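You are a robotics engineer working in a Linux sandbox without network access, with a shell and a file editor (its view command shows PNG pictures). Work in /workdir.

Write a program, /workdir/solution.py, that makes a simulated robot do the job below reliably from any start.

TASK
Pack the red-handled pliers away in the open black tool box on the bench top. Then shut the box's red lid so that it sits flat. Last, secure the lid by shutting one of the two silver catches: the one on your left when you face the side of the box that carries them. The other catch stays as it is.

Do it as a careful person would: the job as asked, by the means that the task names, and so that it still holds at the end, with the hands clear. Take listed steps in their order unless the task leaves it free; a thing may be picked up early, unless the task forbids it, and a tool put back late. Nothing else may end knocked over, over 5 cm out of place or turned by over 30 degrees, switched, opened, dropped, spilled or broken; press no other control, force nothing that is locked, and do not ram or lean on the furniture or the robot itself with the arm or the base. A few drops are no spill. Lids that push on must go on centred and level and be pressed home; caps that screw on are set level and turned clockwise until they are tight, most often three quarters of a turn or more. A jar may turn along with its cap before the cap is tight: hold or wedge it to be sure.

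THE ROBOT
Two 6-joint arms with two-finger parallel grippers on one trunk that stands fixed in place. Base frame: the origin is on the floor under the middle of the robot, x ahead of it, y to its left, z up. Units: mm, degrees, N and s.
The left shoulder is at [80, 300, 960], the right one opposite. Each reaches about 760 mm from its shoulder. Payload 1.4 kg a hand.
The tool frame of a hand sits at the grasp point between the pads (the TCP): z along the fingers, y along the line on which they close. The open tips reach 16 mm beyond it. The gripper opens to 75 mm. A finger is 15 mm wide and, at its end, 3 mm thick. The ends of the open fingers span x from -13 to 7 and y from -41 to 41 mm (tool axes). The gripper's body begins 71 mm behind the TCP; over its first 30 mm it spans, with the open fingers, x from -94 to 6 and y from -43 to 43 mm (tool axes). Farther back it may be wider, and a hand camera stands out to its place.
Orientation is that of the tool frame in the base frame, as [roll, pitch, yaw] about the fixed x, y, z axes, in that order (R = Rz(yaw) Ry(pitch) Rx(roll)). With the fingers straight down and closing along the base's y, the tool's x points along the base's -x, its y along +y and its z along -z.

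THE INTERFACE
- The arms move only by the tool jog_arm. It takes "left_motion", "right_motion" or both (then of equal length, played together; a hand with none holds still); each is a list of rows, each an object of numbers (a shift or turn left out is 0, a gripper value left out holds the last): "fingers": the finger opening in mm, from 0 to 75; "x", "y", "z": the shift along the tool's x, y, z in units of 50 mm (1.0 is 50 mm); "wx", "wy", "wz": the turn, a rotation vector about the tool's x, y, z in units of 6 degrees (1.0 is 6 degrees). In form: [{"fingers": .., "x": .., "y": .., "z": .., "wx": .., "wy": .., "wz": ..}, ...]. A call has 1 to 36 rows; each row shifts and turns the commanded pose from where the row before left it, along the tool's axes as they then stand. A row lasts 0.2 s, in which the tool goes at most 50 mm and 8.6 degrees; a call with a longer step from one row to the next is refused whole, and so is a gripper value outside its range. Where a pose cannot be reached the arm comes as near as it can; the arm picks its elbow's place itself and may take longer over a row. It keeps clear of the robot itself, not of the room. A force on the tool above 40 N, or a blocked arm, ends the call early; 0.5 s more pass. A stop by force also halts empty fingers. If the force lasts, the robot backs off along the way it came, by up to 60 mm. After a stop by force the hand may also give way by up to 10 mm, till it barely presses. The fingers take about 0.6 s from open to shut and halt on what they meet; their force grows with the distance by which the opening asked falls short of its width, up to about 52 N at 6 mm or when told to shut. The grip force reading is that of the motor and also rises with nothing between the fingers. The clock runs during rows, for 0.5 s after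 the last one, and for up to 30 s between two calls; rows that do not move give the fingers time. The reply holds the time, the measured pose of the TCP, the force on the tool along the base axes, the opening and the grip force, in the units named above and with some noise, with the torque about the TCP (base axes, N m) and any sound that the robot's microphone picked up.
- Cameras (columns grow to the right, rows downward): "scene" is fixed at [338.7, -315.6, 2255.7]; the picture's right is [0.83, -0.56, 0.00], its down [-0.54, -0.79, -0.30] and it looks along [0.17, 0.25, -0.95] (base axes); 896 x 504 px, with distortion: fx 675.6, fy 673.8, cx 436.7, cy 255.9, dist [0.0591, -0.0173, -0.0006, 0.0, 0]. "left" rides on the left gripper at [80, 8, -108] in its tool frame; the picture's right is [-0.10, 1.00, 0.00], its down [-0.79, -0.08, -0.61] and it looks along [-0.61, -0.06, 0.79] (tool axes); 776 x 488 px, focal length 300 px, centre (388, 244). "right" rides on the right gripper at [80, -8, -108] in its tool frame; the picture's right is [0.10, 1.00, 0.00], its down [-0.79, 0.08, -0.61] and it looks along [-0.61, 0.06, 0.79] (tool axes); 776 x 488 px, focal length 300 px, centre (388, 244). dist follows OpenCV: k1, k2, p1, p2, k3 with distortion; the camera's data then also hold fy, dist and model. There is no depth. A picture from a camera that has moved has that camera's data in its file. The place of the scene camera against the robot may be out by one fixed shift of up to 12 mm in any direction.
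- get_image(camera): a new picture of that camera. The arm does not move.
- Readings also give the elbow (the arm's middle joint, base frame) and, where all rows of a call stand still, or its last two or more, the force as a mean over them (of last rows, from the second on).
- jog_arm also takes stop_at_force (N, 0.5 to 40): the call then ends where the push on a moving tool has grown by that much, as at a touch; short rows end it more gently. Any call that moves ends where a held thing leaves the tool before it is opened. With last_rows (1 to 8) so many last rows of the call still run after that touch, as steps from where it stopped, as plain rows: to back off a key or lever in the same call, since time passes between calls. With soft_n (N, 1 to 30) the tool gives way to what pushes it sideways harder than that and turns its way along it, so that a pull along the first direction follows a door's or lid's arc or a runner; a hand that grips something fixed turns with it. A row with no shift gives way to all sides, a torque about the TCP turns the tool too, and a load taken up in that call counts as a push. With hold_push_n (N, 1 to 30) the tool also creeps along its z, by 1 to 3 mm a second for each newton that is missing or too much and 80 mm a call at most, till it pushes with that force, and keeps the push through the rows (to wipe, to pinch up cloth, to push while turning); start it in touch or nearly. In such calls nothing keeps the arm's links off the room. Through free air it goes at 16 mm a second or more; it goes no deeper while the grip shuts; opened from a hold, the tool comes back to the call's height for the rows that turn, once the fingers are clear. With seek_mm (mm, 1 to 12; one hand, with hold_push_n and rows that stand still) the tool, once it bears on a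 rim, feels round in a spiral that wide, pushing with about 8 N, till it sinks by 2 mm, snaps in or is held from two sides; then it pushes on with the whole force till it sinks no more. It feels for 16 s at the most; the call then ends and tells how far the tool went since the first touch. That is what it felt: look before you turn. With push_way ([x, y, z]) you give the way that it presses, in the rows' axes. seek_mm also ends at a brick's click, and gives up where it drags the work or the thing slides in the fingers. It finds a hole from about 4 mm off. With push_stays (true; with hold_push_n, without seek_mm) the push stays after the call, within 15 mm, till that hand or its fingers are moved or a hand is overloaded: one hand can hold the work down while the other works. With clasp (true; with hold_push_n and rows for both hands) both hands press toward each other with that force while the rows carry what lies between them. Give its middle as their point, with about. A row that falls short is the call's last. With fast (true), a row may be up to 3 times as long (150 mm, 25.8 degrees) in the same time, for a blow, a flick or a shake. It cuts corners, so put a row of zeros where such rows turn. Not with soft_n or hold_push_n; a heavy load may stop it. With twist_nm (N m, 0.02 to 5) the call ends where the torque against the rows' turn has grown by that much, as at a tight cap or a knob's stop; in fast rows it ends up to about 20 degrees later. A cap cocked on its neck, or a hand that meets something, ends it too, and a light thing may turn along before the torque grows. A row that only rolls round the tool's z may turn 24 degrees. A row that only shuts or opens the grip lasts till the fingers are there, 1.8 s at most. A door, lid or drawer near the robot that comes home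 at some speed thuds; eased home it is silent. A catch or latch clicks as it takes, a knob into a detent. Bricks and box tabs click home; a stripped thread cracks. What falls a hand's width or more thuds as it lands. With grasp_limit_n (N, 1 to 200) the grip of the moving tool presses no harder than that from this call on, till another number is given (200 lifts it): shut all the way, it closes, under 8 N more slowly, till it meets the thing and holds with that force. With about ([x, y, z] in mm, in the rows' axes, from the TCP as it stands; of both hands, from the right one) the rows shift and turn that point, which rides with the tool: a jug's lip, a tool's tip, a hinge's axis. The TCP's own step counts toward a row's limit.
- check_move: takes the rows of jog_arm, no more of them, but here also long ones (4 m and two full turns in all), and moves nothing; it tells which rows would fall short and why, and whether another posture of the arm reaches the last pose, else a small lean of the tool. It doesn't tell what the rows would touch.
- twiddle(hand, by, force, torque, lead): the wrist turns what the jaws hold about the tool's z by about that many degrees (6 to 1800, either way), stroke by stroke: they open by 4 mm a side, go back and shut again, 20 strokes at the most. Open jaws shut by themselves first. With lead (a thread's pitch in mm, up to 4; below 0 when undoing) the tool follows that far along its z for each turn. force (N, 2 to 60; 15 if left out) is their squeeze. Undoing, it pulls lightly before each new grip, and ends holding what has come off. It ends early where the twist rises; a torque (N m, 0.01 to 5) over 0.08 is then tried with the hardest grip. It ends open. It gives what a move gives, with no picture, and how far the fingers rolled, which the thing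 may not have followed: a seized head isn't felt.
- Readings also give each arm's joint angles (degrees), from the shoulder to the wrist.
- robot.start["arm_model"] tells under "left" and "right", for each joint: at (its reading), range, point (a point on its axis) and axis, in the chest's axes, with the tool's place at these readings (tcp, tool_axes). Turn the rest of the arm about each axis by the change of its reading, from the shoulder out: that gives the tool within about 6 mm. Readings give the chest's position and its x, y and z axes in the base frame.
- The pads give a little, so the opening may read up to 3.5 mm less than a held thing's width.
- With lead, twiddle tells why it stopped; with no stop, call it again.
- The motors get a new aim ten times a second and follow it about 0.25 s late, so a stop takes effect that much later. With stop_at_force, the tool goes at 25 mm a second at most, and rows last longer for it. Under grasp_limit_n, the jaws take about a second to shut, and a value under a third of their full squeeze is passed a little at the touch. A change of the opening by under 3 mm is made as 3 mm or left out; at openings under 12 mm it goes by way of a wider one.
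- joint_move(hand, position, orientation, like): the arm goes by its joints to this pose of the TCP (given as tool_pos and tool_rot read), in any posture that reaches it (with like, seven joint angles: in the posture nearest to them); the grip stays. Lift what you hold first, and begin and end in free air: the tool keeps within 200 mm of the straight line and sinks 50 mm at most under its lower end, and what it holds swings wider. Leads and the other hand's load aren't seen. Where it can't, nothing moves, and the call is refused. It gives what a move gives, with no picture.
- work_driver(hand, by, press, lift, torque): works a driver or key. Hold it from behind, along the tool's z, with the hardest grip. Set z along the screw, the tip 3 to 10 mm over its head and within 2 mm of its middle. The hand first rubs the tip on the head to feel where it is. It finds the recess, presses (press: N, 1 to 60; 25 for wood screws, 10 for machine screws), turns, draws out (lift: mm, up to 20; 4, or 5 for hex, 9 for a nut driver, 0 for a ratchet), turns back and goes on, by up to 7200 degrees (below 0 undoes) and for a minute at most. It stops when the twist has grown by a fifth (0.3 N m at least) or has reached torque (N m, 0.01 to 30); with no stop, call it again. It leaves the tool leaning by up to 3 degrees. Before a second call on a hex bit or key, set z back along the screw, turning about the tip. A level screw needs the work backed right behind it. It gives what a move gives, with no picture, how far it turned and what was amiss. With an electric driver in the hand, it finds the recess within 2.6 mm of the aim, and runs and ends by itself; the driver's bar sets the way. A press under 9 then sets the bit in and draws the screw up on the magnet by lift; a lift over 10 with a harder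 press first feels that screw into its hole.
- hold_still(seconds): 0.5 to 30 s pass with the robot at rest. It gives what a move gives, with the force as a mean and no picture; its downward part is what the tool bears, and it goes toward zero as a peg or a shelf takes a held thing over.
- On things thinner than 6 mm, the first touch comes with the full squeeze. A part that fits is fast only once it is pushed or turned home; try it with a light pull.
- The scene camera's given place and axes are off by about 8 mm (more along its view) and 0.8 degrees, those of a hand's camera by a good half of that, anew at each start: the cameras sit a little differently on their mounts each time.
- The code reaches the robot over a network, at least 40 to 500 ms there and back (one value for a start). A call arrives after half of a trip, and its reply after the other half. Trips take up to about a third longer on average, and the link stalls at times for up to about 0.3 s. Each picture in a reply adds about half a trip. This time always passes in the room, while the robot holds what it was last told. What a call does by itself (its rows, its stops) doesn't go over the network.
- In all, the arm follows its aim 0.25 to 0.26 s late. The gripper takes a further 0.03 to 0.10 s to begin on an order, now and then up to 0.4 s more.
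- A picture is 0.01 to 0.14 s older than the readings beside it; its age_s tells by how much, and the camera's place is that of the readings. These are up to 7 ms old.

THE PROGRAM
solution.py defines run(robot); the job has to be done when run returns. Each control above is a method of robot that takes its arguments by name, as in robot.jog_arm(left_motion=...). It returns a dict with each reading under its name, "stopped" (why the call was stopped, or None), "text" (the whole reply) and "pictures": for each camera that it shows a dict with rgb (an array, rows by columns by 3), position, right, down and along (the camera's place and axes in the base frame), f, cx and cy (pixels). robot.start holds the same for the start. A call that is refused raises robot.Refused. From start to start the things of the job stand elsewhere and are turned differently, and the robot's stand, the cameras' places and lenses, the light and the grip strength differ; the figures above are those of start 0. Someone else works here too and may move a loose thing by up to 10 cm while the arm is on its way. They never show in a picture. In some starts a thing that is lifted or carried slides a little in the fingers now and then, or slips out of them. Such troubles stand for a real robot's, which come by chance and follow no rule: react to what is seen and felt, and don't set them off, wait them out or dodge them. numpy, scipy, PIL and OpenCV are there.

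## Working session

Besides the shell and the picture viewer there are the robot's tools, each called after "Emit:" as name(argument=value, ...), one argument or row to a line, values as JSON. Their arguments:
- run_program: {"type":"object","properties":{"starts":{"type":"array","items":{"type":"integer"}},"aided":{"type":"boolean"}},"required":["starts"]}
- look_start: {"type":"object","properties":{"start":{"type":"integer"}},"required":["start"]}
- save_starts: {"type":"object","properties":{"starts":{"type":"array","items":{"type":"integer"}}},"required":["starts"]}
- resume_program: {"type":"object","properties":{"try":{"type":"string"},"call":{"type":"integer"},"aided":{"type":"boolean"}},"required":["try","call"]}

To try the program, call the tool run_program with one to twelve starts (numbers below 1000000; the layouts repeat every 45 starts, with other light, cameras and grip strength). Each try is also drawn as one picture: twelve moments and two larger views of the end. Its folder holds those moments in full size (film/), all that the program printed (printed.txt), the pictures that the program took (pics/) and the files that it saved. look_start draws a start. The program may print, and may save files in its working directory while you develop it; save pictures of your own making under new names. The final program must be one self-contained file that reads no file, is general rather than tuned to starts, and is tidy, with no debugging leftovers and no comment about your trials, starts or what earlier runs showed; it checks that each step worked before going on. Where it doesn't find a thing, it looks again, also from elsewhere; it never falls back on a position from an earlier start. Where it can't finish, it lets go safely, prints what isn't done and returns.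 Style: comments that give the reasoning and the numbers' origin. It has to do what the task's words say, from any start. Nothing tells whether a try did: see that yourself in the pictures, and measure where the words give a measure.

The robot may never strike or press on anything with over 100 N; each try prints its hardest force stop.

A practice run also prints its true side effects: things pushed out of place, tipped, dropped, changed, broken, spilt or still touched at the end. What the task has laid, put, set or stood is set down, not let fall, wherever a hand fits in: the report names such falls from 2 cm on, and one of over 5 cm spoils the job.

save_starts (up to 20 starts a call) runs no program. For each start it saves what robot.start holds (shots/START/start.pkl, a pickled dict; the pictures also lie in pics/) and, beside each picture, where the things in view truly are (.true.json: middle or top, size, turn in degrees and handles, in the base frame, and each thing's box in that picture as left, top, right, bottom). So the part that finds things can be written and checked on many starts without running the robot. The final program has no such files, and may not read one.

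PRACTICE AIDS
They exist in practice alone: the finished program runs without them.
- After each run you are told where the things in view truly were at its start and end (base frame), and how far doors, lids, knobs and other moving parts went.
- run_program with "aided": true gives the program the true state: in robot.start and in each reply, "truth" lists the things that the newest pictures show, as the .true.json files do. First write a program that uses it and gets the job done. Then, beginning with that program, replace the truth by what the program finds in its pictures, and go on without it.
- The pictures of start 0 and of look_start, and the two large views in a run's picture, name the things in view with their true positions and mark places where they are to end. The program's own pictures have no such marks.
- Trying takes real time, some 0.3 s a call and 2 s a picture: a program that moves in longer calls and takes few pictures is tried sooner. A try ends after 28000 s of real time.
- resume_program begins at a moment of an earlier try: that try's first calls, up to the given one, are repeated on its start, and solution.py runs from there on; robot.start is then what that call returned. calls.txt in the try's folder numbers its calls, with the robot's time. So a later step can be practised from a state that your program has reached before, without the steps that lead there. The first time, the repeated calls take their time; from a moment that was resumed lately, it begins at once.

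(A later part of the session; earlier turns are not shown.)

```bash
cd /workdir && sed -n 1280,1590p solution.py; echo ......; cat src/8_run.py
```

```text
    arms.belief = arms.belief.reset(PLIERS, (*after[:2, 3], yaw), (15, 15, 10))


# ---------------------------------------------------------------- laying the pliers down

def box_floor(arms):
    return arms.box @ shift(z=BOX_FLOOR)


def laying_room(arms, reach, balls, spot):
    """The room of an arm whose fingers alone may come down to the level of a spot."""
    return least(reach + 2, clearance(balls, room_blocks(arms.box) + arms.box_blocks()),
                 12 + clearance(balls, bench_block(spot[2, 3] - BENCH), BEYOND_FINGERS))


def plan_lay(arms, hand, load, spot):
    """Joint angles at which this hand has the pliers lying near a spot, and the room that they leave."""
    arm, level = arms.arm(hand), spot[2, 3]
    opening = grasp_opening(inverse(load)[0, 3], 0) - 8

    def lowered(plan):
        x, y, veer, tilt, roll = np.moveaxis(plan, -1, 0)
        place = (spot @ shift(x, y))[..., :3, 3]
        tool = pointing(place, arm.bearing(place) + veer, tilt, roll)
        tips = carry(tool, [(0, side * (opening / 2 - 7), 11) for side in (-1, 1)]), TIP_RADIUS
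        lowest = least(*[(centres[..., 2] - radii).min(-1) for centres, radii in (pliers_balls(tool @ load), tips)])
        return shift(z=level - lowest) @ tool

    def rate(plan):
        tool = lowered(plan)
        q, reach = arm.reach(tool)
        room = np.minimum(laying_room(arms, reach, arm.balls(q, opening, load), spot), 24)
        # One end may touch first. Their middle then has this far to sink; 20 mm would count as a fall.
        sink = (tool @ load @ shift(PLIERS_CENTRE))[..., 2, 3] - level - PLIERS_HEIGHT
        return room - 0.2 * sink - 2 * np.maximum(sink - 16, 0)

    plan, room = maximise(rate, (-70, -50, -35, 30, -60), (30, 50, 35, 62, 60), 250, 12)
    return arm.joints(lowered(plan)), room


def turned(hand, load, rotation):
    """The pliers' pose in the tool's frame, after they have turned so between the pads."""
    return PAD[hand] @ rotation @ inverse(PAD[hand]) @ load


def see_swing(arms, hand):
    """Whether the pliers have swung round in the fingers, and if so their new pose there, from that hand's own camera.

    It sees them end-on as long as they sit as they were taken, but broadside when they hang."""
    view, load = arms.picture(hand, [hand]), arms.load[hand]
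    camera = arms.camera(hand, arms.belief.x)

    def match(angle):
        def place(d):       # the pads leave them free to turn and to slide lengthwise, and little else
            rotation = turn('x', 4 * d[..., 4]) @ turn('z', 4 * d[..., 5]) @ turn('y', angle + 9 * d[..., 0])
            slide = shift(14 * d[..., 1], 1.5 * d[..., 2], 3 * d[..., 3])
            return inverse(camera) @ turned(hand, load, rotation) @ slide

        return Match(view, pliers_outline, place, lambda d, points: points, 6, 3, [])

    best = max((match(side * angle) for angle in range(20, 121, 20) for side in (-1, 1)), key=lambda m: m.quality)
    seen = camera @ best.place(best.d)
    if best.quality < 4 + 2 * match(0).quality or length(difference(load, seen)) < 10:     # mm and degrees together
        return False
    arms.load[hand] = seen
    return True


def plan_landing(arms, hand, spot):
    """A path of joint angles from the pliers' first touch until they lie near a spot, and the room that it leaves.

    Pliers that hang are stood on their low end, and the hand then goes round that end till they lie flat."""
    arm, load = arms.arm(hand), arms.load[hand]
    bottom, room = plan_lay(arms, hand, load, spot)
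    plans, shares = [(bottom[None], room)], np.linspace(1, 0.15, 6)
    end = shift(80 * np.sign(PLIERS_CENTRE - inverse(load)[0, 3]))
    x, _, z = (load @ end - load)[:3, 3]
    slant = np.degrees(np.arctan2(z, -x)) % 360     # 45 with that end ahead of the hand, 220 with it under the camera
    for swing in (slant - 45, slant - 220) if 55 < slant < 200 and room < ENOUGH_ROOM else ():
        flat = turned(hand, load, turn('y', -swing))
        bottom, room = plan_lay(arms, hand, flat, spot)
        last, loads = arm.tool(bottom) @ flat, turned(hand, flat, turn('y', swing * shares))
        rest = np.r_[(last @ end)[:2, 3], spot[2, 3] + PLIERS_HEIGHT]

        def arc(plan):          # the hand may pitch meanwhile, and the end may skid out by so many mm
            tools = arm.tool(bottom) @ turn('y', plan[..., :1] * shares)
            place = rest - (plan[..., 1:] * shares)[..., None] * unit((last @ end - last)[:3, 3])
            return shift(*np.moveaxis(place - (tools @ loads @ end)[..., :3, 3], -1, 0)) @ tools

        def rate(plan):
            q, reach = arm.reach(arc(plan))
            rooms = laying_room(arms, reach, arm.balls(q, arms.opening(hand), loads), spot)
            steep = np.sign(swing) * (swing + plan[:, 0])
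            return least(rooms.min(-1), room, 16, 2 * steep, 2 * (88 - steep)) - steep * (0.12 + 0.0005 * plan[:, 1])

        plan, merit = maximise(rate, (-50, 0), (50, 80), 60)
        plans.append((np.vstack([arm.joints(arc(plan)), bottom]), merit))
    return max(plans, key=lambda plan: plan[1])


def plan_descent(arms, hand, bottom):
    """A path of joint angles from high above the box's rim down toward the angles bottom."""
    blocks, t = room_blocks(arms.box) + arms.box_blocks(), np.linspace(1, 0.06, 11)[:, None]
    wanted = np.minimum(clearance(arms.balls(hand, bottom), blocks) - 2 + 25 * t[:, 0], 28)

    def score(top):
        q = bottom + t * (top[:, None] - bottom)
        balls = arms.balls(hand, q)
        rising = clearance(balls, bench_block(BOX_FLOOR)) + 5 - 110 * t[:, 0]
        on_the_way = least(clearance(balls, blocks) - wanted, rising, arms.over_bench(hand, q) - 25).min(-1)
        above = least(clearance(arms.balls(hand, top), solid_box(arms.box)) - 30,
                      joint_room(top) - 25, 2 * (top[:, 2] - 32))
        step = difference(arms.arm(hand).tool(bottom), arms.arm(hand).tool(top))
        effort = 0.03 * length(step[:, :3]) + 0.15 * length(step[:, 3:])
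        return least(on_the_way, above, 0) + 0.2 * np.minimum(arms.over_box(hand, top) - 10, 0) - effort

    top, _ = maximise(score, bottom - (15, 60, 15, 60, 25, 25), bottom + (15, 0, 50, 30, 25, 25), 150, 12)
    return bottom + t * (top - bottom)


def lay_down(arms, hand, spot):
    """Set the pliers down near a spot, unless a look shows that this has to be planned anew.

    False if the hand was held up on its way down and does not see why."""
    landing = plan_landing(arms, hand, spot)[0]
    descent = plan_descent(arms, hand, landing[0])
    box, tools = arms.box, arms.arm(hand).tool(np.vstack([descent, landing]))
    arms.travel(hand, tools[0], 25)
    if not arms.holds(hand) or see_swing(arms, hand) or not arms.box_stayed(hand):
        return True
    tools = arms.box @ inverse(box) @ tools
    path, opening = arms.arm(hand).joints(tools), min(arms.opening(hand) + 18, OPEN)
    arms.place(hand, tools[0], 4)
    for stage in np.array_split(np.arange(1, len(path) - 1), len(path) // 2 - 1):
        if stage[0] == len(descent):        # hanging pliers now stand on one end, and have to turn between the pads
            arms.grip(hand, 0, 15)
        arms.follow(hand, path[stage], 12)
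        if not arms.holds(hand) or arms.distance(hand, tools[stage[-1]]) > 45:      # something bears it with 5 N
            break
    if arms.holds(hand) and arms.distance(hand, tools[-1]) < 70:
        touch_down(arms, hand, tools[-1])
        # In a slack grip the pliers turn and sink till they lie flat, however they have slid on the way.
        arms.grip(hand, 0, 2)
        arms.line(hand, tools[-1], 8, BEARING / 2 - PLIERS_WEIGHT)
        if arms.distance(hand, tools[-1]) < 25:
            arms.load[hand] = None
            arms.grip(hand, opening)
    if arms.holds(hand):
        arms.grip(hand, 0)
    reached = min(length(path - arms.angles(hand)).argmin(), len(path) - 2)
    arms.follow(hand, path[reached::-1], 12)
    return not arms.holds(hand) or see_swing(arms, hand)


def put_back(arms, hand):
    """To start over or to give up: onto the bench in front of the catches, which both arms reach."""
    for _ in range(4):
        lay_down(arms, hand, shift(620, arms.box[1, 3] - 270, BENCH))
        if not arms.holds(hand):
            return
    raise Trouble('the hand does not get down far enough to let go')


# ---------------------------------------------------------------- from hand to hand
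# The pliers lie within the right arm's reach only, but often only the left arm reaches the box's floor.

def plan_handover(arms, load):
    """For pliers that sit so in the right hand: the room that a hand-over leaves, there and in the box;
    the right tool's pose; the face of the pliers that the left hand comes from, and its grasp."""
    left, right, held = arms.arm('left'), arms.arm('right'), inverse(load)
    blocks, plans = bench_block(20) + room_blocks(arms.box) + arms.box_blocks() + solid_box(arms.box), []
    for face in (0, 180):       # the hands meet in a V on the same face, or side by side on opposite faces
        heading = face + 180 * (held[0, 0] < 2 * held[0, 2])
        taking = grasp(JAWS + 6 if held[0, 3] < 0 else HANDLES, heading, 40, hand='left')   # its pads span more of them

        def score(q):
            giver = right.tool(q)
            taker, rooms = giver @ load @ turn('x', face) @ taking, [(giver @ load)[:, 0, 3] - BENCH_EDGE - 25]
            for giver_back, taker_back in ((0, 70), (0, 0), (60, 0)):
                right_q, right_room = right.reach(giver @ shift(z=-giver_back))
                left_q, left_room = left.reach(taker @ shift(z=-taker_back))
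                balls = right.balls(right_q, OPEN, load if taker_back else None), left.balls(left_q, OPEN)
                rooms += [gap(*balls), least(right_room, left_room, *[clearance(arm, blocks) for arm in balls]) - 10]
            # Best is low over the bare bench, 80 mm beyond the catches: what falls there can be picked up again.
            nearest = pliers_balls(inverse(arms.box) @ giver @ load)[0][..., 1].max(-1)
            return least(*rooms, 30) - 0.02 * (giver[:, 2, 3] - 1050) - 0.06 * np.maximum(nearest + 258, 0)

        q, room = maximise(score, (-60, -10, 30, -80, 10, -110), (10, 80, 140, 80, 170, 110), 120, 12)
        in_box = plan_lay(arms, 'left', inverse(taking), box_floor(arms))[1]
        plans.append((min(room - 4, in_box), right.tool(q), face, taking))
    return max(plans, key=lambda plan: plan[0] - plan[2] / 90)


def see_load(arms, *slacks):
    """The left camera measures how the pliers sit in the right hand, allowing for a slide by any of these slacks."""
    view, q, load = arms.picture('left', ['left']), arms.read_angles('right'), arms.load['right']
    tries = [arms.match_pliers(view, arms.belief, lambda x: tool_pose('right', q, x) @ load, slack, 0.0)
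             for slack in slacks]
    match, belief = first_of_the_best(tries)
    if match.found < 40 or match.share < 0.5:       # the fingers hide part of them
        return False
    arms.belief = belief
    arms.load['right'] = inverse(arms.tool('right')) @ view.pose_for(belief.x) @ match.place(match.d)
    return True


def hand_over(arms, giver, face, taking):
    """Pass the pliers to the left hand, which first has a look square at that face of them."""
    def pliers():
        return arms.tool('right') @ arms.load['right'] @ turn('x', face)

    arms.grip('left', OPEN)
    arms.travel('right', giver, 25)
    for eye in ((taking[0, 3], 0, 220), (1.6 * taking[0, 3], 0, 240), (taking[0, 3], 0, 200)):
        if arms.holds('right'):
            arms.face('left', *carry(pliers(), [(0, 0, 0), eye]))
        if not arms.holds('right') or see_swing(arms, 'right'):
            arms.park('left')
            return
        if not see_load(arms, (3, 4), (8, 6), (14, 6)):
            continue
        if arms.arm('left').reach(pliers() @ taking)[1] < -5:
            break
        arms.travel('left', pliers() @ taking @ shift(z=-70))
        if not arms.holds('right'):
            return
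        see_load(arms, (3, 4))      # seen from the posture of the grasp, the left arm's own error drops out
        tool = pliers() @ taking
        arms.place('left', tool @ shift(z=-35), 3)
        arms.line('left', tool, 8)
        if abs(arms.grip('left', 0) - pliers_width(taking[0, 3])) < 6:
            arms.load = {'left': inverse(taking), 'right': None}
            for hand in SIDE:       # the weight passes from one soft arm to the other
                arms.follow(hand, [arms.angles(hand)], 8)
            arms.grip('right', OPEN)
            arms.line('right', arms.tool('right') @ shift(z=-60))
            arms.park('right')
            return
        arms.grip('left', OPEN)
        arms.line('left', tool @ shift(z=-70))
    arms.park('left')
    put_back(arms, 'right')     # they sit badly in that hand, so it takes them afresh


# ---------------------------------------------------------------- packing the pliers

def see_on_bench(arms):
    """Find the pliers with the right camera: where they were, where the scene camera has them, or anywhere in reach."""
    def look_at(place):
        eye = (shift(*place) @ turn('z', Arm('right').bearing(place)) @ shift(-130, 0, 240))[:3, 3]
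        return arms.find_pliers(arms.view_from('right', place, eye))

    arms.park('left')
    if arms.pliers_known and look_at(arms.pliers[:3, 3]):
        return True
    if arms.find_pliers(arms.survey()) and look_at(arms.pliers[:3, 3]):
        return True
    return any(look_at(np.array([660, y, BENCH])) and look_at(arms.pliers[:3, 3]) for y in (-500, -300, -100))


def see_in_box(arms, hand):
    for eye in ((-200, -20, 360), (-120, -60, 400)):
        if arms.find_pliers(arms.view_from(hand, *carry(arms.box, [(-20, 0, 0), eye])), inside=True):
            return True
    return arms.find_pliers(arms.survey(), inside=True)


def rate_lays(arms):
    """How much room each of GRASPS would cost in the box, whichever hand then lays the pliers there."""
    rooms, plenty = np.zeros(len(GRASPS)), ENOUGH_ROOM + 4
    for x, heading in np.unique(GRASPS[:, :2], axis=0):
        by_left = plan_handover(arms, inverse(grasp(x, heading, 38)))[0]
        for tilt in np.unique(GRASPS[:, 2]):
            load = inverse(grasp(x, heading, tilt))
            by_right = by_left if by_left > plenty else plan_lay(arms, 'right', load, box_floor(arms))[1]
            rooms[(GRASPS[:, :3] == (x, heading, tilt)).all(1)] = min(max(by_left, by_right), plenty)
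    return rooms.max() - rooms


def take_pliers(arms):
    """Get the pliers into the right hand. False if they are nowhere on the bench."""
    cost, failures = rate_lays(arms), np.zeros(len(GRASPS))
    for _ in range(12):
        if not see_on_bench(arms):
            return False
        room, merit = rate_grasps(arms, arms.pliers, arms.spread, cost + 2.5 * failures)
        swing = plan_swing(arms, cost, merit.max()) if room.max() < ENOUGH_ROOM else None
        if swing:
            nudge(arms, swing)
            failures[:] = 0
        elif room.max() < 3:
            raise Trouble('the pliers lie where the hand cannot get at them')
        elif pick_up(arms, GRASPS[merit.argmax()]):
            return True
        else:
            failures += (GRASPS[:, :2] == GRASPS[merit.argmax(), :2]).all(1)
    raise Trouble('the hand gets no hold on the pliers')


def pack_pliers(arms):
    for _ in range(12):
        if not any(map(arms.holds, SIDE)) and not take_pliers(arms):
            if see_in_box(arms, 'right'):       # they may have slipped out right over it
                return
            raise Trouble('the pliers were not found')
        hand = next(filter(arms.holds, SIDE))
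        room, left_room = plan_landing(arms, hand, box_floor(arms))[1], -np.inf
        if hand == 'right' and room < ENOUGH_ROOM:
            left_room, *handover = plan_handover(arms, arms.load[hand])
        if left_room > max(room + 2, 0):
            hand_over(arms, *handover)
......


# ---------------------------------------------------------------- the job

def get_ready(arms):
    arms.find_box()
    for hand in SIDE:
        arms.park(OTHER[hand])
        arms.calibrate(hand)


def stand_clear(arms):
    """Draw back from whatever the hands are at, the one that pushes first. A hand with the pliers keeps them."""
    for hand in ('right', 'left'):
        if not arms.parked(hand) and not arms.holds(hand):
            if arms.reading[hand + '_grip_force'] > 5 and arms.opening(hand) > 9:
                arms.grip(hand, OPEN)
            arms.lift_off(hand)
    for hand in ('right', 'left'):
        arms.park(hand)


def attempt(arms, step, *more):
    """Carry out a step; what went wrong, if anything."""
    try:
        step(arms, *more)
    except (Trouble, arms.robot.Refused) as trouble:
        return str(trouble)


STEPS = [(get_ready, 'finding the tool box'), (pack_pliers, 'packing the pliers'),
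         (shut_lid, 'shutting the lid'), (shut_catch, 'shutting the left catch')]


def run(robot):
    arms = Mover(robot)
    for i, (step, _) in enumerate(STEPS):
        for _ in range(4):      # each step takes up its work from whatever state it finds
            trouble = attempt(arms, step)
            if not trouble:
                break
            if arms.box_known:
                attempt(arms, stand_clear)
                attempt(arms, Mover.survey)
        else:
            print('Not done: %s; %s.' % (', '.join(name for _, name in STEPS[i:]), trouble))
            break
    for hand in filter(arms.holds, SIDE):
        if attempt(arms, put_back, hand) and arms.holds(hand):
            print('The %s hand still has the pliers, as it found no place to set them down.' % hand)
    if arms.box_known and attempt(arms, stand_clear):
        print('The hands are not drawn back.')
```

Emit:
run_program(
  starts=[205,186],
)

```text
start 205: the program ran to its end; ended at 291 s after 110 calls; force stops 0; side effects: none; picture: runs/061_start205/film.png
truly, at the start (base frame, mm): pliers middle [584.0, -216.0, 868.0], turned 120.0 degrees; tool box top [701.0, 96.0, 863.0], turned 21.0 degrees; tool box lid middle [639.0, 260.0, 1078.0], turned to 105.0 degrees (shut 0.0, open 105.0); tool box left catch middle [646.0, -77.0, 939.0], turned to 90.0 degrees (shut 0.0, open 90.0); rubber mallet middle [600.0, 500.0, 889.0], turned -80.0 degrees; oily hose clamp middle [630.0, -426.0, 866.0], turned 0.0 degrees; oily hose clamp middle [630.0, -556.0, 866.0], turned 0.0 degrees; tool box middle [701.0, 96.0, 921.0], turned 21.0 degrees; greasy bearing middle [550.0, -700.0, 866.0], turned 0.0 degrees
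truly, at the end (base frame, mm): tool box lid middle [702.0, 93.0, 1026.0], turned to -0.0 degrees (shut 0.0, open 105.0); tool box left catch middle [638.0, -56.0, 986.0], turned to 0.0 degrees (shut 0.0, open 90.0); rubber mallet middle [600.0, 500.0, 889.0], turned -80.0 degrees; oily hose clamp middle [630.0, -426.0, 866.0], turned 0.0 degrees; oily hose clamp middle [630.0, -556.0, 866.0], turned 0.0 degrees
truly, parts that move: tool box lid turns from 0 (shut) to 105 (open) degrees: 105 at the start, -0 to 105 on the way, -0 at the end; tool box left catch turns from 0 (shut) to 90 (open) degrees: 90 at the start, -0 to 90 on the way, 0 at the end; tool box right catch turns from 0 (shut) to 90 (open) degrees: 90 at the start, 90 to 90 on the way, 90 at the end

start 186: the program ran to its end; ended at 316 s after 129 calls; force stops 0; side effects: none; picture: runs/061_start186/film.png
truly, at the start (base frame, mm): pliers middle [634.0, -146.0, 868.0], turned -62.0 degrees; tool box top [720.0, 82.0, 863.0], turned -6.0 degrees; tool box lid middle [738.0, 257.0, 1078.0], turned to 105.0 degrees (shut 0.0, open 105.0); tool box left catch middle [594.0, -49.0, 939.0], turned to 90.0 degrees (shut 0.0, open 90.0); oily hose clamp middle [680.0, -476.0, 866.0], turned 0.0 degrees; rubber mallet middle [650.0, 450.0, 889.0], turned -80.0 degrees; oily hose clamp middle [680.0, -606.0, 866.0], turned 0.0 degrees
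truly, at the end (base frame, mm): tool box lid middle [720.0, 79.0, 1026.0], turned to -0.0 degrees (shut 0.0, open 105.0); tool box left catch middle [596.0, -25.0, 986.0], turned to 0.0 degrees (shut 0.0, open 90.0); rubber mallet middle [650.0, 450.0, 889.0], turned -80.0 degrees
truly, parts that move: tool box lid turns from 0 (shut) to 105 (open) degrees: 105 at the start, -0 to 105 on the way, -0 at the end; tool box left catch turns from 0 (shut) to 90 (open) degrees: 90 at the start, -0 to 90 on the way, 0 at the end; tool box right catch turns from 0 (shut) to 90 (open) degrees: 90 at the start, 90 to 90 on the way, 90 at the end
```

```bash
cd /workdir && ls runs/061_start205 runs/061_start205/film; cat runs/061_start*/printed.txt; head -5 runs/061_start205/calls.txt | cut -c1-250; grep -i -E "stop|heard" runs/061_start*/calls.txt | cut -c1-250
```

```text
runs/061_start205:
calls.txt
film
film.png
pics
printed.txt
solution.py

runs/061_start205/film:
00_0s.png
01_6s.png
02_32s.png
03_59s.png
04_73s.png
05_94s.png
06_116s.png
07_138s.png
08_166s.png
09_207s.png
10_248s.png
11_291s.png
1 0.1 s get_image
2 3.9 s jog_arm
3 5.9 s jog_arm
4 6.0 s get_image
5 8.3 s jog_arm
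```

Emit:
run_program(
  starts=[30,31,32,33,34,35,36,37,38,39],
)

```text
start 30: the program ran to its end; ended at 325 s after 112 calls; force stops 0; side effects: none; picture: runs/062_start30/film.png
truly, at the start (base frame, mm): pliers middle [561.0, -182.0, 868.0], turned -103.0 degrees; tool box top [714.0, 134.0, 863.0], turned -9.0 degrees; tool box lid middle [741.0, 307.0, 1078.0], turned to 105.0 degrees (shut 0.0, open 105.0); tool box left catch middle [581.0, 10.0, 939.0], turned to 90.0 degrees (shut 0.0, open 90.0); rubber mallet middle [600.0, 500.0, 889.0], turned -80.0 degrees; oily hose clamp middle [630.0, -556.0, 866.0], turned 0.0 degrees; tool box middle [714.0, 134.0, 921.0], turned -9.0 degrees
truly, at the end (base frame, mm): tool box lid middle [714.0, 130.0, 1026.0], turned to -0.0 degrees (shut 0.0, open 105.0); tool box left catch middle [585.0, 33.0, 986.0], turned to 0.0 degrees (shut 0.0, open 90.0); rubber mallet middle [600.0, 500.0, 889.0], turned -80.0 degrees
truly, parts that move: tool box lid turns from 0 (shut) to 105 (open) degrees: 105 at the start, -0 to 105 on the way, -0 at the end; tool box left catch turns from 0 (shut) to 90 (open) degrees: 90 at the start, -0 to 90 on the way, 0 at the end; tool box right catch turns from 0 (shut) to 90 (open) degrees: 90 at the start, 90 to 90 on the way, 90 at the end

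start 31: the program ran to its end; ended at 632 s after 223 calls; force stops 0; side effects: none; picture: runs/062_start31/film.png
truly, at the start (base frame, mm): pliers middle [588.0, -278.0, 868.0], turned 142.0 degrees; tool box top [702.0, 121.0, 863.0], turned 33.0 degrees; tool box lid middle [607.0, 269.0, 1078.0], turned to 105.0 degrees (shut 0.0, open 105.0); tool box left catch middle [685.0, -60.0, 939.0], turned to 90.0 degrees (shut 0.0, open 90.0); oily hose clamp middle [680.0, -426.0, 866.0], turned 0.0 degrees; rubber mallet middle [650.0, 500.0, 889.0], turned -80.0 degrees; oily hose clamp middle [680.0, -556.0, 866.0], turned 0.0 degrees; tool box middle [702.0, 121.0, 921.0], turned 33.0 degrees
truly, at the end (base frame, mm): tool box lid middle [707.0, 121.0, 1026.0], turned to -0.0 degrees (shut 0.0, open 105.0); tool box left catch middle [671.0, -36.0, 986.0], turned to 0.0 degrees (shut 0.0, open 90.0); rubber mallet middle [650.0, 500.0, 889.0], turned -80.0 degrees; oily hose clamp middle [680.0, -426.0, 866.0], turned 0.0 degrees
truly, parts that move: tool box lid turns from 0 (shut) to 105 (open) degrees: 105 at the start, -0 to 105 on the way, -0 at the end; tool box left catch turns from 0 (shut) to 90 (open) degrees: 90 at the start, -0 to 90 on the way, 0 at the end; tool box right catch turns from 0 (shut) to 90 (open) degrees: 90 at the start, 90 to 90 on the way, 90 at the end

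start 32: the program ran to its end; ended at 291 s after 112 calls; force stops 0; side effects: none; picture: runs/062_start32/film.png
truly, at the start (base frame, mm): pliers middle [590.0, -330.0, 868.0], turned -64.0 degrees; tool box top [689.0, 40.0, 863.0], turned -23.0 degrees; tool box lid middle [757.0, 202.0, 1078.0], turned to 105.0 degrees (shut 0.0, open 105.0); tool box left catch middle [531.0, -49.0, 939.0], turned to 90.0 degrees (shut 0.0, open 90.0); rubber mallet middle [650.0, 450.0, 889.0], turned -80.0 degrees; greasy bearing middle [600.0, -750.0, 866.0], turned 0.0 degrees; oily hose clamp middle [680.0, -476.0, 866.0], turned 0.0 degrees; oily hose clamp middle [680.0, -606.0, 866.0], turned 0.0 degrees; greasy bearing middle [600.0, -810.0, 866.0], turned 0.0 degrees; tool box middle [689.0, 40.0, 921.0], turned -23.0 degrees
truly, at the end (base frame, mm): tool box lid middle [688.0, 37.0, 1026.0], turned to -0.0 degrees (shut 0.0, open 105.0); tool box left catch middle [540.0, -26.0, 986.0], turned to 0.0 degrees (shut 0.0, open 90.0); rubber mallet middle [650.0, 450.0, 889.0], turned -80.0 degrees
truly, parts that move: tool box lid turns from 0 (shut) to 105 (open) degrees: 105 at the start, -0 to 105 on the way, -0 at the end; tool box left catch turns from 0 (shut) to 90 (open) degrees: 90 at the start, -0 to 90 on the way, 0 at the end; tool box right catch turns from 0 (shut) to 90 (open) degrees: 90 at the start, 90 to 90 on the way, 90 at the end

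start 33: the program ran to its end; ended at 325 s after 126 calls; force stops 0; side effects: none; picture: runs/062_start33/film.png
truly, at the start (base frame, mm): pliers middle [705.0, -218.0, 868.0], turned -36.0 degrees; tool box top [705.0, 50.0, 863.0], turned -19.0 degrees; tool box lid middle [762.0, 216.0, 1078.0], turned to 105.0 degrees (shut 0.0, open 105.0); tool box left catch middle [553.0, -49.0, 939.0], turned to 90.0 degrees (shut 0.0, open 90.0); oily hose clamp middle [680.0, -376.0, 866.0], turned 0.0 degrees; rubber mallet middle [650.0, 550.0, 889.0], turned -80.0 degrees; oily hose clamp middle [680.0, -506.0, 866.0], turned 0.0 degrees; tool box middle [705.0, 50.0, 921.0], turned -19.0 degrees; tool box right catch middle [765.0, -121.0, 939.0], turned to 90.0 degrees (shut 0.0, open 90.0)
truly, at the end (base frame, mm): tool box lid middle [704.0, 46.0, 1026.0], turned to -0.0 degrees (shut 0.0, open 105.0); tool box left catch middle [560.0, -28.0, 986.0], turned to 0.0 degrees (shut 0.0, open 90.0); rubber mallet middle [650.0, 550.0, 889.0], turned -80.0 degrees; oily hose clamp middle [680.0, -376.0, 866.0], turned 0.0 degrees
truly, parts that move: tool box lid turns from 0 (shut) to 105 (open) degrees: 105 at the start, -0 to 105 on the way, -0 at the end; tool box left catch turns from 0 (shut) to 90 (open) degrees: 90 at the start, -0 to 90 on the way, 0 at the end; tool box right catch turns from 0 (shut) to 90 (open) degrees: 90 at the start, 90 to 90 on the way, 90 at the end; spray bottle trigger turns from 0 (shut) to 20 (open) degrees: -0 at the start, -0 to -0 on the way, -0 at the end; ultrasonic bath timer knob turns from 0 (shut) to 270 (open) degrees: 0 at the start, 0 to 0 on the way, 0 at the end

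start 34: the program ran to its end; ended at 281 s after 107 calls; force stops 0; side effects: none; picture: runs/062_start34/film.png
truly, at the start (base frame, mm): pliers middle [592.0, -121.0, 868.0], turned -94.0 degrees; tool box top [667.0, 192.0, 863.0], turned -6.0 degrees; tool box lid middle [684.0, 367.0, 1078.0], turned to 105.0 degrees (shut 0.0, open 105.0); tool box left catch middle [541.0, 61.0, 939.0], turned to 90.0 degrees (shut 0.0, open 90.0); oily hose clamp middle [630.0, -506.0, 866.0], turned 0.0 degrees; rubber mallet middle [600.0, 550.0, 889.0], turned -80.0 degrees; tool box middle [667.0, 192.0, 921.0], turned -6.0 degrees
truly, at the end (base frame, mm): tool box lid middle [667.0, 189.0, 1026.0], turned to -0.0 degrees (shut 0.0, open 105.0); tool box left catch middle [543.0, 85.0, 986.0], turned to 0.0 degrees (shut 0.0, open 90.0); rubber mallet middle [600.0, 550.0, 889.0], turned -80.0 degrees; oily hose clamp middle [630.0, -506.0, 866.0], turned 0.0 degrees; tool box middle [667.0, 193.0, 921.0], turned -6.0 degrees; greasy bearing middle [550.0, -650.0, 866.0], turned 0.0 degrees
truly, parts that move: tool box lid turns from 0 (shut) to 105 (open) degrees: 105 at the start, -0 to 105 on the way, -0 at the end; tool box left catch turns from 0 (shut) to 90 (open) degrees: 90 at the start, -0 to 90 on the way, 0 at the end; tool box right catch turns from 0 (shut) to 90 (open) degrees: 90 at the start, 90 to 90 on the way, 90 at the end

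start 35: the program ran to its end; ended at 276 s after 109 calls; force stops 0; side effects: none; picture: runs/062_start35/film.png
truly, at the start (base frame, mm): pliers middle [744.0, -296.0, 868.0], turned -38.0 degrees; tool box top [684.0, -28.0, 863.0], turned 4.0 degrees; tool box lid middle [671.0, 147.0, 1078.0], turned to 105.0 degrees (shut 0.0, open 105.0); tool box left catch middle [583.0, -179.0, 939.0], turned to 90.0 degrees (shut 0.0, open 90.0); rubber mallet middle [600.0, 500.0, 889.0], turned -80.0 degrees; oily hose clamp middle [630.0, -426.0, 866.0], turned 0.0 degrees; oily hose clamp middle [630.0, -556.0, 866.0], turned 0.0 degrees; tool box middle [684.0, -28.0, 921.0], turned 4.0 degrees; greasy bearing middle [550.0, -700.0, 866.0], turned 0.0 degrees; tool box right catch middle [806.0, -163.0, 939.0], turned to 90.0 degrees (shut 0.0, open 90.0)
truly, at the end (base frame, mm): tool box lid middle [684.0, -33.0, 1026.0], turned to -0.0 degrees (shut 0.0, open 105.0); tool box left catch middle [581.0, -157.0, 986.0], turned to 0.0 degrees (shut 0.0, open 90.0); rubber mallet middle [600.0, 500.0, 889.0], turned -80.0 degrees; oily hose clamp middle [630.0, -426.0, 866.0], turned 0.0 degrees
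truly, parts that move: tool box lid turns from 0 (shut) to 105 (open) degrees: 105 at the start, -0 to 105 on the way, -0 at the end; tool box left catch turns from 0 (shut) to 90 (open) degrees: 90 at the start, -0 to 90 on the way, 0 at the end; tool box right catch turns from 0 (shut) to 90 (open) degrees: 90 at the start, 90 to 90 on the way, 90 at the end; ultrasonic bath timer knob turns from 0 (shut) to 270 (open) degrees: 0 at the start, 0 to 0 on the way, 0 at the end; ultrasonic bath power button slides from 0 (shut) to 2 (open) mm: -0 at the start, -0 to -0 on the way, -0 at the end

start 36: the program ran to its end; ended at 267 s after 105 calls; force stops 0; side effects: none; picture: runs/062_start36/film.png
truly, at the start (base frame, mm): pliers middle [555.0, -336.0, 868.0], turned -78.0 degrees; tool box top [672.0, -64.0, 863.0], turned -4.0 degrees; tool box lid middle [685.0, 111.0, 1078.0], turned to 105.0 degrees (shut 0.0, open 105.0); tool box left catch middle [550.0, -198.0, 939.0], turned to 90.0 degrees (shut 0.0, open 90.0); rubber mallet middle [650.0, 500.0, 889.0], turned -80.0 degrees; greasy bearing middle [600.0, -760.0, 866.0], turned 0.0 degrees; oily hose clamp middle [680.0, -556.0, 866.0], turned 0.0 degrees; oily hose clamp middle [680.0, -426.0, 866.0], turned 0.0 degrees
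truly, at the end (base frame, mm): tool box lid middle [671.0, -68.0, 1026.0], turned to -0.0 degrees (shut 0.0, open 105.0); tool box left catch middle [551.0, -176.0, 986.0], turned to 0.0 degrees (shut 0.0, open 90.0); rubber mallet middle [650.0, 500.0, 889.0], turned -80.0 degrees
truly, parts that move: tool box lid turns from 0 (shut) to 105 (open) degrees: 105 at the start, -0 to 105 on the way, -0 at the end; tool box left catch turns from 0 (shut) to 90 (open) degrees: 90 at the start, -0 to 90 on the way, 0 at the end; tool box right catch turns from 0 (shut) to 90 (open) degrees: 90 at the start, 90 to 90 on the way, 90 at the end; ultrasonic bath timer knob turns from 0 (shut) to 270 (open) degrees: 0 at the start, 0 to 0 on the way, 0 at the end

start 37: the program ran to its end; ended at 334 s after 129 calls; force stops 0; side effects: none; picture: runs/062_start37/film.png
truly, at the start (base frame, mm): pliers middle [586.0, -267.0, 868.0], turned 111.0 degrees; tool box top [756.0, 46.0, 863.0], turned 10.0 degrees; tool box lid middle [726.0, 219.0, 1078.0], turned to 105.0 degrees (shut 0.0, open 105.0); tool box left catch middle [670.0, -114.0, 939.0], turned to 90.0 degrees (shut 0.0, open 90.0); rubber mallet middle [650.0, 450.0, 889.0], turned -80.0 degrees; oily hose clamp middle [680.0, -476.0, 866.0], turned 0.0 degrees; oily hose clamp middle [680.0, -606.0, 866.0], turned 0.0 degrees; tool box middle [756.0, 46.0, 921.0], turned 10.0 degrees
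truly, at the end (base frame, mm): tool box lid middle [757.0, 43.0, 1026.0], turned to -0.0 degrees (shut 0.0, open 105.0); tool box left catch middle [666.0, -91.0, 986.0], turned to 0.0 degrees (shut 0.0, open 90.0); rubber mallet middle [650.0, 450.0, 889.0], turned -80.0 degrees
truly, parts that move: tool box lid turns from 0 (shut) to 105 (open) degrees: 105 at the start, -0 to 105 on the way, -0 at the end; tool box left catch turns from 0 (shut) to 90 (open) degrees: 90 at the start, -0 to 90 on the way, 0 at the end; tool box right catch turns from 0 (shut) to 90 (open) degrees: 90 at the start, 90 to 90 on the way, 90 at the end; ultrasonic bath timer knob turns from 0 (shut) to 270 (open) degrees: 0 at the start, 0 to 0 on the way, 0 at the end; ultrasonic bath power button slides from 0 (shut) to 2 (open) mm: -0 at the start, -0 to -0 on the way, -0 at the end

start 38: the program ran to its end; ended at 316 s after 125 calls; force stops 0; side effects: none; picture: runs/062_start38/film.png
truly, at the start (base frame, mm): pliers middle [700.0, -215.0, 868.0], turned 119.0 degrees; tool box top [707.0, 71.0, 863.0], turned -4.0 degrees; tool box lid middle [720.0, 246.0, 1078.0], turned to 105.0 degrees (shut 0.0, open 105.0); tool box left catch middle [585.0, -63.0, 939.0], turned to 90.0 degrees (shut 0.0, open 90.0); oily hose clamp middle [630.0, -476.0, 866.0], turned 0.0 degrees; rubber mallet middle [600.0, 450.0, 889.0], turned -80.0 degrees; oily hose clamp middle [630.0, -606.0, 866.0], turned 0.0 degrees
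truly, at the end (base frame, mm): tool box lid middle [707.0, 67.0, 1026.0], turned to -0.0 degrees (shut 0.0, open 105.0); tool box left catch middle [586.0, -41.0, 986.0], turned to 0.0 degrees (shut 0.0, open 90.0); rubber mallet middle [600.0, 450.0, 889.0], turned -80.0 degrees; oily hose clamp middle [630.0, -476.0, 866.0], turned 0.0 degrees
truly, parts that move: tool box lid turns from 0 (shut) to 105 (open) degrees: 105 at the start, -0 to 105 on the way, -0 at the end; tool box left catch turns from 0 (shut) to 90 (open) degrees: 90 at the start, -0 to 90 on the way, 0 at the end; tool box right catch turns from 0 (shut) to 90 (open) degrees: 90 at the start, 90 to 90 on the way, 90 at the end; ultrasonic bath timer knob turns from 0 (shut) to 270 (open) degrees: 0 at the start, 0 to 0 on the way, 0 at the end

start 39: the program ran to its end; ended at 297 s after 109 calls; force stops 0; side effects: none; picture: runs/062_start39/film.png
truly, at the start (base frame, mm): pliers middle [610.0, -280.0, 868.0], turned -41.0 degrees; tool box top [728.0, 117.0, 863.0], turned -25.0 degrees; tool box lid middle [801.0, 277.0, 1078.0], turned to 105.0 degrees (shut 0.0, open 105.0); tool box left catch middle [567.0, 34.0, 939.0], turned to 90.0 degrees (shut 0.0, open 90.0); rubber mallet middle [650.0, 500.0, 889.0], turned -80.0 degrees; oily hose clamp middle [680.0, -426.0, 866.0], turned 0.0 degrees; tool box middle [728.0, 117.0, 921.0], turned -25.0 degrees; oily hose clamp middle [680.0, -556.0, 866.0], turned 0.0 degrees; tool box right catch middle [770.0, -60.0, 939.0], turned to 90.0 degrees (shut 0.0, open 90.0)
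truly, at the end (base frame, mm): tool box lid middle [727.0, 113.0, 1026.0], turned to -0.0 degrees (shut 0.0, open 105.0); tool box left catch middle [577.0, 54.0, 986.0], turned to 0.0 degrees (shut 0.0, open 90.0); rubber mallet middle [650.0, 500.0, 889.0], turned -80.0 degrees
truly, parts that move: tool box lid turns from 0 (shut) to 105 (open) degrees: 105 at the start, -0 to 105 on the way, -0 at the end; tool box left catch turns from 0 (shut) to 90 (open) degrees: 90 at the start, -0 to 90 on the way, 0 at the end; tool box right catch turns from 0 (shut) to 90 (open) degrees: 90 at the start, 90 to 90 on the way, 90 at the end
```

```bash
cd /workdir; for s in 30 31 32 33 34 35 36 37 38 39; do echo "== $s: printed: $(cat runs/062_start$s/printed.txt | wc -c) bytes; pics $(ls runs/062_start$s/pics/*.png | wc -l)"; ls runs/062_start$s/pics/*.png | xargs -n1 basename | tr '\n' ' '; echo; done; cat dev/mont.py; cat runs/062_start31/calls.txt | awk '{printf "%s:%s:%s ", $1, $2, substr($4,1,3)}'
```

```text
== 30: printed: 0 bytes; pics 29
000_left.png 000_right.png 000_scene.png 001_scene.png 005_scene.png 010_left.png 012_left.png 015_left.png 021_right.png 024_right.png 027_right.png 030_scene.png 033_right.png 037_right.png 040_right.png 044_right.png 056_right.png 057_left.png 060_left.png 074_left.png 075_left.png 094_left.png 097_left.png 098_left.png 101_left.png 114_left.png 115_left.png 118_left.png 124_right.png 
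== 31: printed: 0 bytes; pics 48
000_left.png 000_right.png 000_scene.png 001_scene.png 005_scene.png 010_left.png 012_left.png 015_left.png 018_left.png 020_left.png 023_left.png 029_right.png 032_right.png 034_right.png 037_right.png 039_right.png 043_right.png 046_scene.png 049_right.png 061_right.png 065_right.png 078_right.png 079_left.png 082_left.png 095_left.png 098_left.png 099_left.png 100_scene.png 115_left.png 117_left.png 125_scene.png 128_left.png 129_left.png 130_scene.png 146_left.png 148_left.png 149_left.png 153_left.png 164_left.png 165_left.png 168_left.png 174_right.png 200_scene.png 203_left.png 208_right.png 229_scene.png 232_left.png 237_right.png 
== 32: printed: 0 bytes; pics 27
000_left.png 000_right.png 000_scene.png 001_scene.png 005_scene.png 010_left.png 013_left.png 016_left.png 022_right.png 024_right.png 028_right.png 031_scene.png 033_right.png 038_right.png 052_right.png 053_left.png 056_left.png 072_left.png 073_left.png 093_left.png 096_left.png 097_left.png 100_left.png 113_left.png 114_left.png 117_left.png 125_right.png 
== 33: printed: 0 bytes; pics 29
000_left.png 000_right.png 000_scene.png 001_scene.png 005_scene.png 010_left.png 012_left.png 015_left.png 021_right.png 024_right.png 026_right.png 029_scene.png 032_right.png 049_right.png 053_right.png 066_right.png 067_left.png 071_left.png 086_left.png 088_left.png 089_left.png 106_left.png 109_left.png 110_left.png 113_left.png 127_left.png 128_left.png 131_left.png 138_right.png 
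== 34: printed: 0 bytes; pics 28
000_left.png 000_right.png 000_scene.png 001_scene.png 005_scene.png 010_left.png 013_left.png 015_left.png 021_right.png 023_right.png 026_right.png 029_scene.png 032_right.png 036_right.png 051_right.png 052_left.png 055_left.png 070_left.png 071_left.png 088_left.png 091_left.png 093_left.png 094_left.png 098_left.png 111_left.png 112_left.png 115_left.png 121_right.png 
== 35: printed: 0 bytes; pics 25
000_left.png 000_right.png 000_scene.png 001_scene.png 005_scene.png 010_left.png 013_left.png 015_left.png 020_right.png 023_right.png 026_right.png 029_scene.png 032_right.png 046_right.png 050_right.png 064_right.png 065_right.png 084_right.png 088_left.png 089_left.png 092_left.png 105_left.png 106_left.png 110_left.png 116_right.png 
== 36: printed: 0 bytes; pics 27
000_left.png 000_right.png 000_scene.png 001_scene.png 005_scene.png 010_left.png 012_left.png 015_left.png 021_right.png 024_right.png 027_right.png 030_scene.png 033_right.png 037_right.png 040_right.png 044_right.png 057_right.png 058_right.png 078_right.png 082_left.png 083_left.png 087_left.png 088_scene.png 101_left.png 102_left.png 106_left.png 111_right.png 
== 37: printed: 0 bytes; pics 30
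000_left.png 000_right.png 000_scene.png 001_scene.png 005_scene.png 010_left.png 013_left.png 016_left.png 021_right.png 024_right.png 027_right.png 030_scene.png 033_right.png 037_right.png 040_right.png 057_right.png 061_right.png 072_right.png 073_left.png 076_left.png 090_left.png 091_left.png 108_left.png 111_left.png 112_left.png 115_left.png 127_left.png 128_left.png 132_left.png 138_right.png 
== 38: printed: 0 bytes; pics 29
000_left.png 000_right.png 000_scene.png 001_scene.png 005_scene.png 010_left.png 012_left.png 015_left.png 021_right.png 023_right.png 026_right.png 029_scene.png 032_right.png 047_right.png 051_right.png 063_right.png 064_left.png 067_left.png 081_left.png 082_left.png 083_scene.png 101_left.png 103_left.png 104_left.png 108_left.png 123_left.png 124_left.png 127_left.png 134_right.png 
== 39: printed: 0 bytes; pics 28
000_left.png 000_right.png 000_scene.png 001_scene.png 005_scene.png 010_left.png 012_left.png 015_left.png 021_right.png 023_right.png 027_right.png 030_scene.png 033_right.png 037_right.png 050_right.png 051_left.png 054_left.png 070_left.png 071_left.png 090_left.png 092_left.png 093_left.png 097_left.png 110_left.png 111_left.png 114_left.png 115_scene.png 122_right.png 
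import sys,cv2,numpy as np
# usage: mont.py out cols scale files...
out,cols,sc=sys.argv[1],int(sys.argv[2]),float(sys.argv[3])
ims=[]
for f in sys.argv[4:]:
    i=cv2.imread(f);i=cv2.resize(i,None,fx=sc*776/i.shape[1],fy=sc*776/i.shape[1],interpolation=cv2.INTER_AREA)
    H=int(round(488*sc));W=int(round(776*sc));o=np.zeros((H,W,3),np.uint8);o[:min(H,i.shape[0]),:min(W,i.shape[1])]=i[:H,:W]
    cv2.putText(o,'/'.join(f.split('/')[-3::2]),(3,14),0,.45,(0,255,255),1);ims.append(o)
while len(ims)%cols: ims.append(ims[0]*0)
cv2.imwrite(out,np.vstack([np.hstack(ims[i:i+cols]) for i in range(0,len(ims),cols)]))
1:0.2:get 2:4.7:jog 3:6.9:jog 4:7.1:get 5:9.8:jog 6:11.7:jog 7:17.0:jog 8:17.3:get 9:19.9:jog 10:20.1:get 11:28.3:jog 12:28.6:get 13:36.3:jog 14:36.5:get 15:38.9:jog 16:39.2:get 17:46.2:jog 18:46.5:get 19:56.6:jog 20:58.5:jog 21:61.8:jog 22:62.1:get 23:68.8:jog 24:69.1:get 25:73.5:jog 26:73.8:get 27:77.9:jog 28:78.2:get 29:82.8:jog 30:83.1:get 31:91.4:jog 32:91.7:get 33:108.3:jog 34:108.6:get 35:114.3:jog 36:114.6:get 37:121.6:jog 38:126.6:jog 39:129.2:jog 40:130.9:jog 41:133.5:jog 42:135.5:jog 43:138.1:jog 44:143.5:jog 45:143.8:get 46:147.9:jog 47:152.2:jog 48:152.5:get 49:157.2:jog 50:158.8:jog 51:161.2:jog 52:162.9:jog 53:164.5:jog 54:167.1:jog 55:170.0:jog 56:176.6:jog 57:182.8:jog 58:183.1:get 59:184.8:get 60:191.4:jog 61:191.7:get 62:194.2:jog 63:195.7:jog 64:198.1:jog 65:199.7:jog 66:201.9:jog 67:203.7:jog 68:206.0:jog 69:208.8:jog 70:213.6:jog 71:221.6:jog 72:221.8:get 73:228.4:jog 74:228.7:get 75:230.5:get 76:231.0:get 77:233.1:jog 78:235.2:jog 79:237.4:jog 80:239.6:jog 81:241.8:jog 82:243.9:jog 83:246.5:jog 84:248.5:jog 85:249.9:jog 86:252.0:jog 87:253.4:jog 88:259.4:jog 89:259.6:get 90:267.3:jog 91:267.6:get 92:276.9:jog 93:277.9:joi 94:285.5:jog 95:286.5:joi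 96:294.3:jog 97:294.6:get 98:296.8:joi 99:303.3:jog 100:303.6:get 101:305.4:get 102:305.9:get 103:308.1:jog 104:310.3:jog 105:312.5:jog 106:314.7:jog 107:316.8:jog 108:319.0:jog 109:321.4:jog 110:323.6:jog 111:324.9:jog 112:326.9:jog 113:329.3:jog 114:334.9:jog 115:341.1:jog 116:341.4:get 117:352.6:jog 118:352.8:get 119:353.5:get 120:357.1:jog 121:361.0:jog 122:361.3:get 123:363.5:jog 124:365.7:jog 125:368.5:jog 126:374.5:jog 127:376.6:jog 128:380.0:jog 129:382.8:jog 130:388.8:jog 131:394.0:jog 132:394.3:get 133:395.0:get 134:398.8:jog 135:402.6:jog 136:402.9:get 137:405.4:jog 138:407.7:jog 139:410.5:jog 140:414.7:jog 141:414.9:get 142:418.1:jog 143:422.4:jog 144:424.2:jog 145:426.2:jog 146:429.0:jog 147:431.0:jog 148:434.1:jog 149:436.5:jog 150:439.3:jog 151:441.5:jog 152:445.2:jog 153:447.4:jog 154:451.0:jog 155:454.6:jog 156:456.6:jog 157:458.1:jog 158:460.7:jog 159:462.3:jog 160:464.9:jog 161:465.9:joi 162:470.6:jog 163:471.6:joi 164:476.0:jog 165:476.3:get 166:480.3:jog 167:484.4:jog 168:484.7:get 169:487.1:jog 170:489.5:jog 171:491.8:jog 172:496.0:jog 173:496.2:get 174:499.3:jog 175:503.7:jog 176:505.5:jog 177:507.3:jog 178:510.1:jog 179:512.2:jog 180:515.8:jog 181:518.4:jog 182:523.2:jog 183:525.9:jog 184:528.5:jog 185:530.7:jog 186:532.5:jog 187:535.1:jog 188:537.0:jog 189:539.6:jog 190:544.6:jog 191:548.7:jog 192:548.9:get 193:552.6:jog 194:556.6:jog 195:556.9:get 196:559.3:jog 197:561.7:jog 198:563.9:jog 199:568.0:jog 200:568.3:get 201:571.4:jog 202:575.8:jog 203:577.5:jog 204:579.3:jog 205:582.1:jog 206:584.5:jog 207:587.6:jog 208:589.6:jog 209:594.2:jog 210:596.6:jog 211:601.4:jog 212:603.7:jog 213:607.3:jog 214:610.9:jog 215:612.9:jog 216:615.4:jog 217:617.1:jog 218:618.6:jog 219:621.2:jog 220:622.2:joi 221:627.0:jog 222:628.0:joi 223:632.1:jog 
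```

View /workdir/runs/062_start31/film.png

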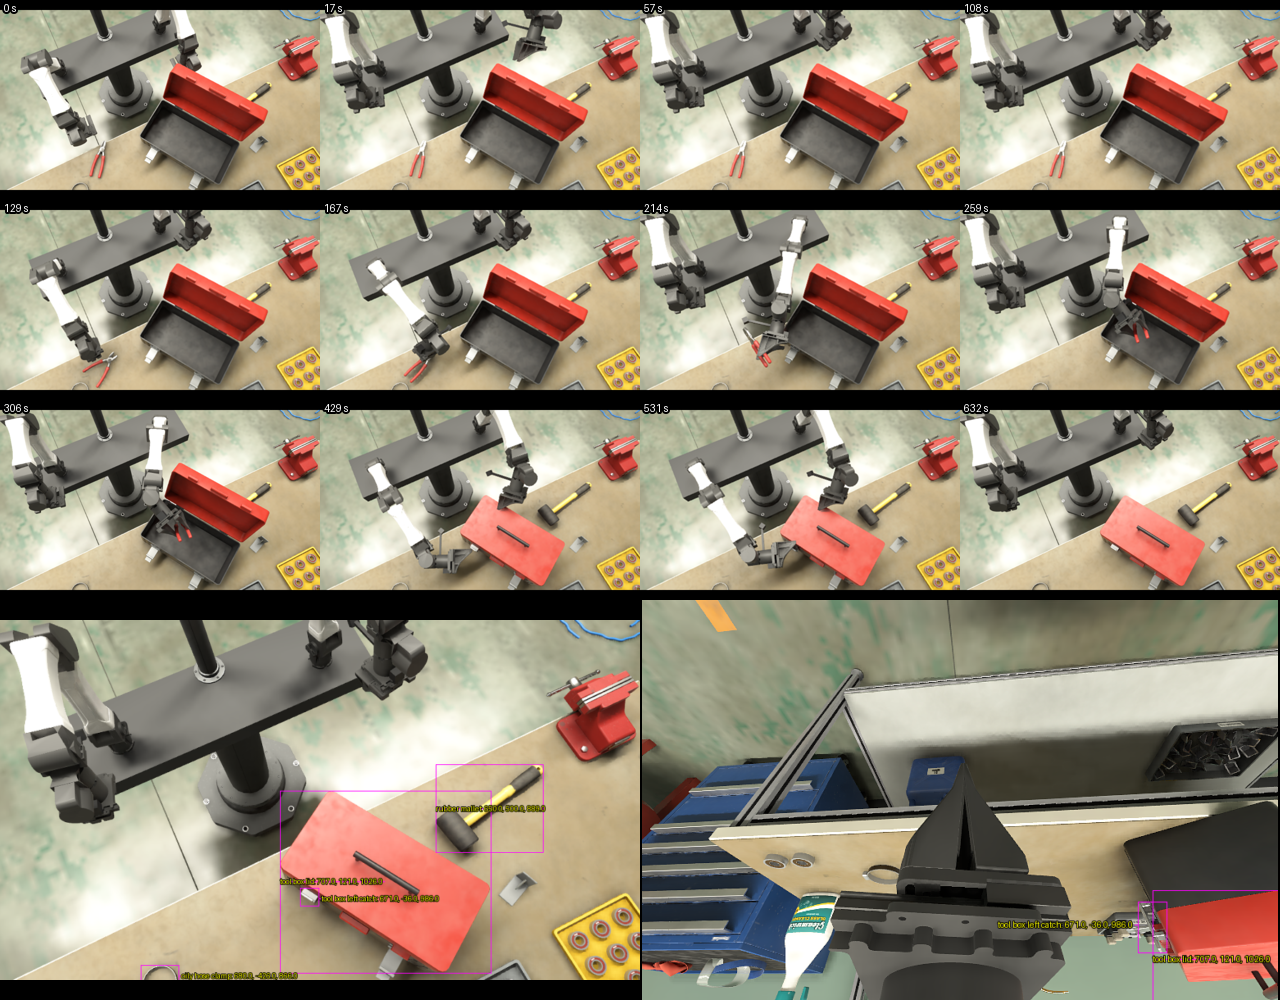

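```bash
cd /workdir && R=runs/062_start; python3 dev/mont.py pics/in_box.png 3 0.62 ${R}30/pics/094_left.png ${R}31/pics/146_left.png ${R}32/pics/093_left.png ${R}33/pics/106_left.png ${R}34/pics/088_left.png ${R}35/pics/084_right.png ${R}36/pics/078_right.png ${R}37/pics/108_left.png ${R}38/pics/101_left.png ${R}39/pics/090_left.png ${R}34/pics/091_left.png ${R}31/pics/115_left.png; python3 dev/mont.py pics/s31.png 3 0.62 ${R}31/pics/{095_left,098_left,099_left,100_scene,115_left,117_left,125_scene,128_left,129_left,130_scene,146_left,200_scene}.png; sed -n '/^def pack_pliers/,/^# ---/p' solution.py
```

```text
def pack_pliers(arms):
    for _ in range(12):
        if not any(map(arms.holds, SIDE)) and not take_pliers(arms):
            if see_in_box(arms, 'right'):       # they may have slipped out right over it
                return
            raise Trouble('the pliers were not found')
        hand = next(filter(arms.holds, SIDE))
        room, left_room = plan_landing(arms, hand, box_floor(arms))[1], -np.inf
        if hand == 'right' and room < ENOUGH_ROOM:
            left_room, *handover = plan_handover(arms, arms.load[hand])
        if left_room > max(room + 2, 0):
            hand_over(arms, *handover)
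        elif room < 0 or not lay_down(arms, hand, box_floor(arms)):
            put_back(arms, hand)
        elif not arms.holds(hand) and see_in_box(arms, hand):
            arms.park('right')
            return
    raise Trouble('the pliers did not get into the box')


# ---------------------------------------------------------------- the lid
```

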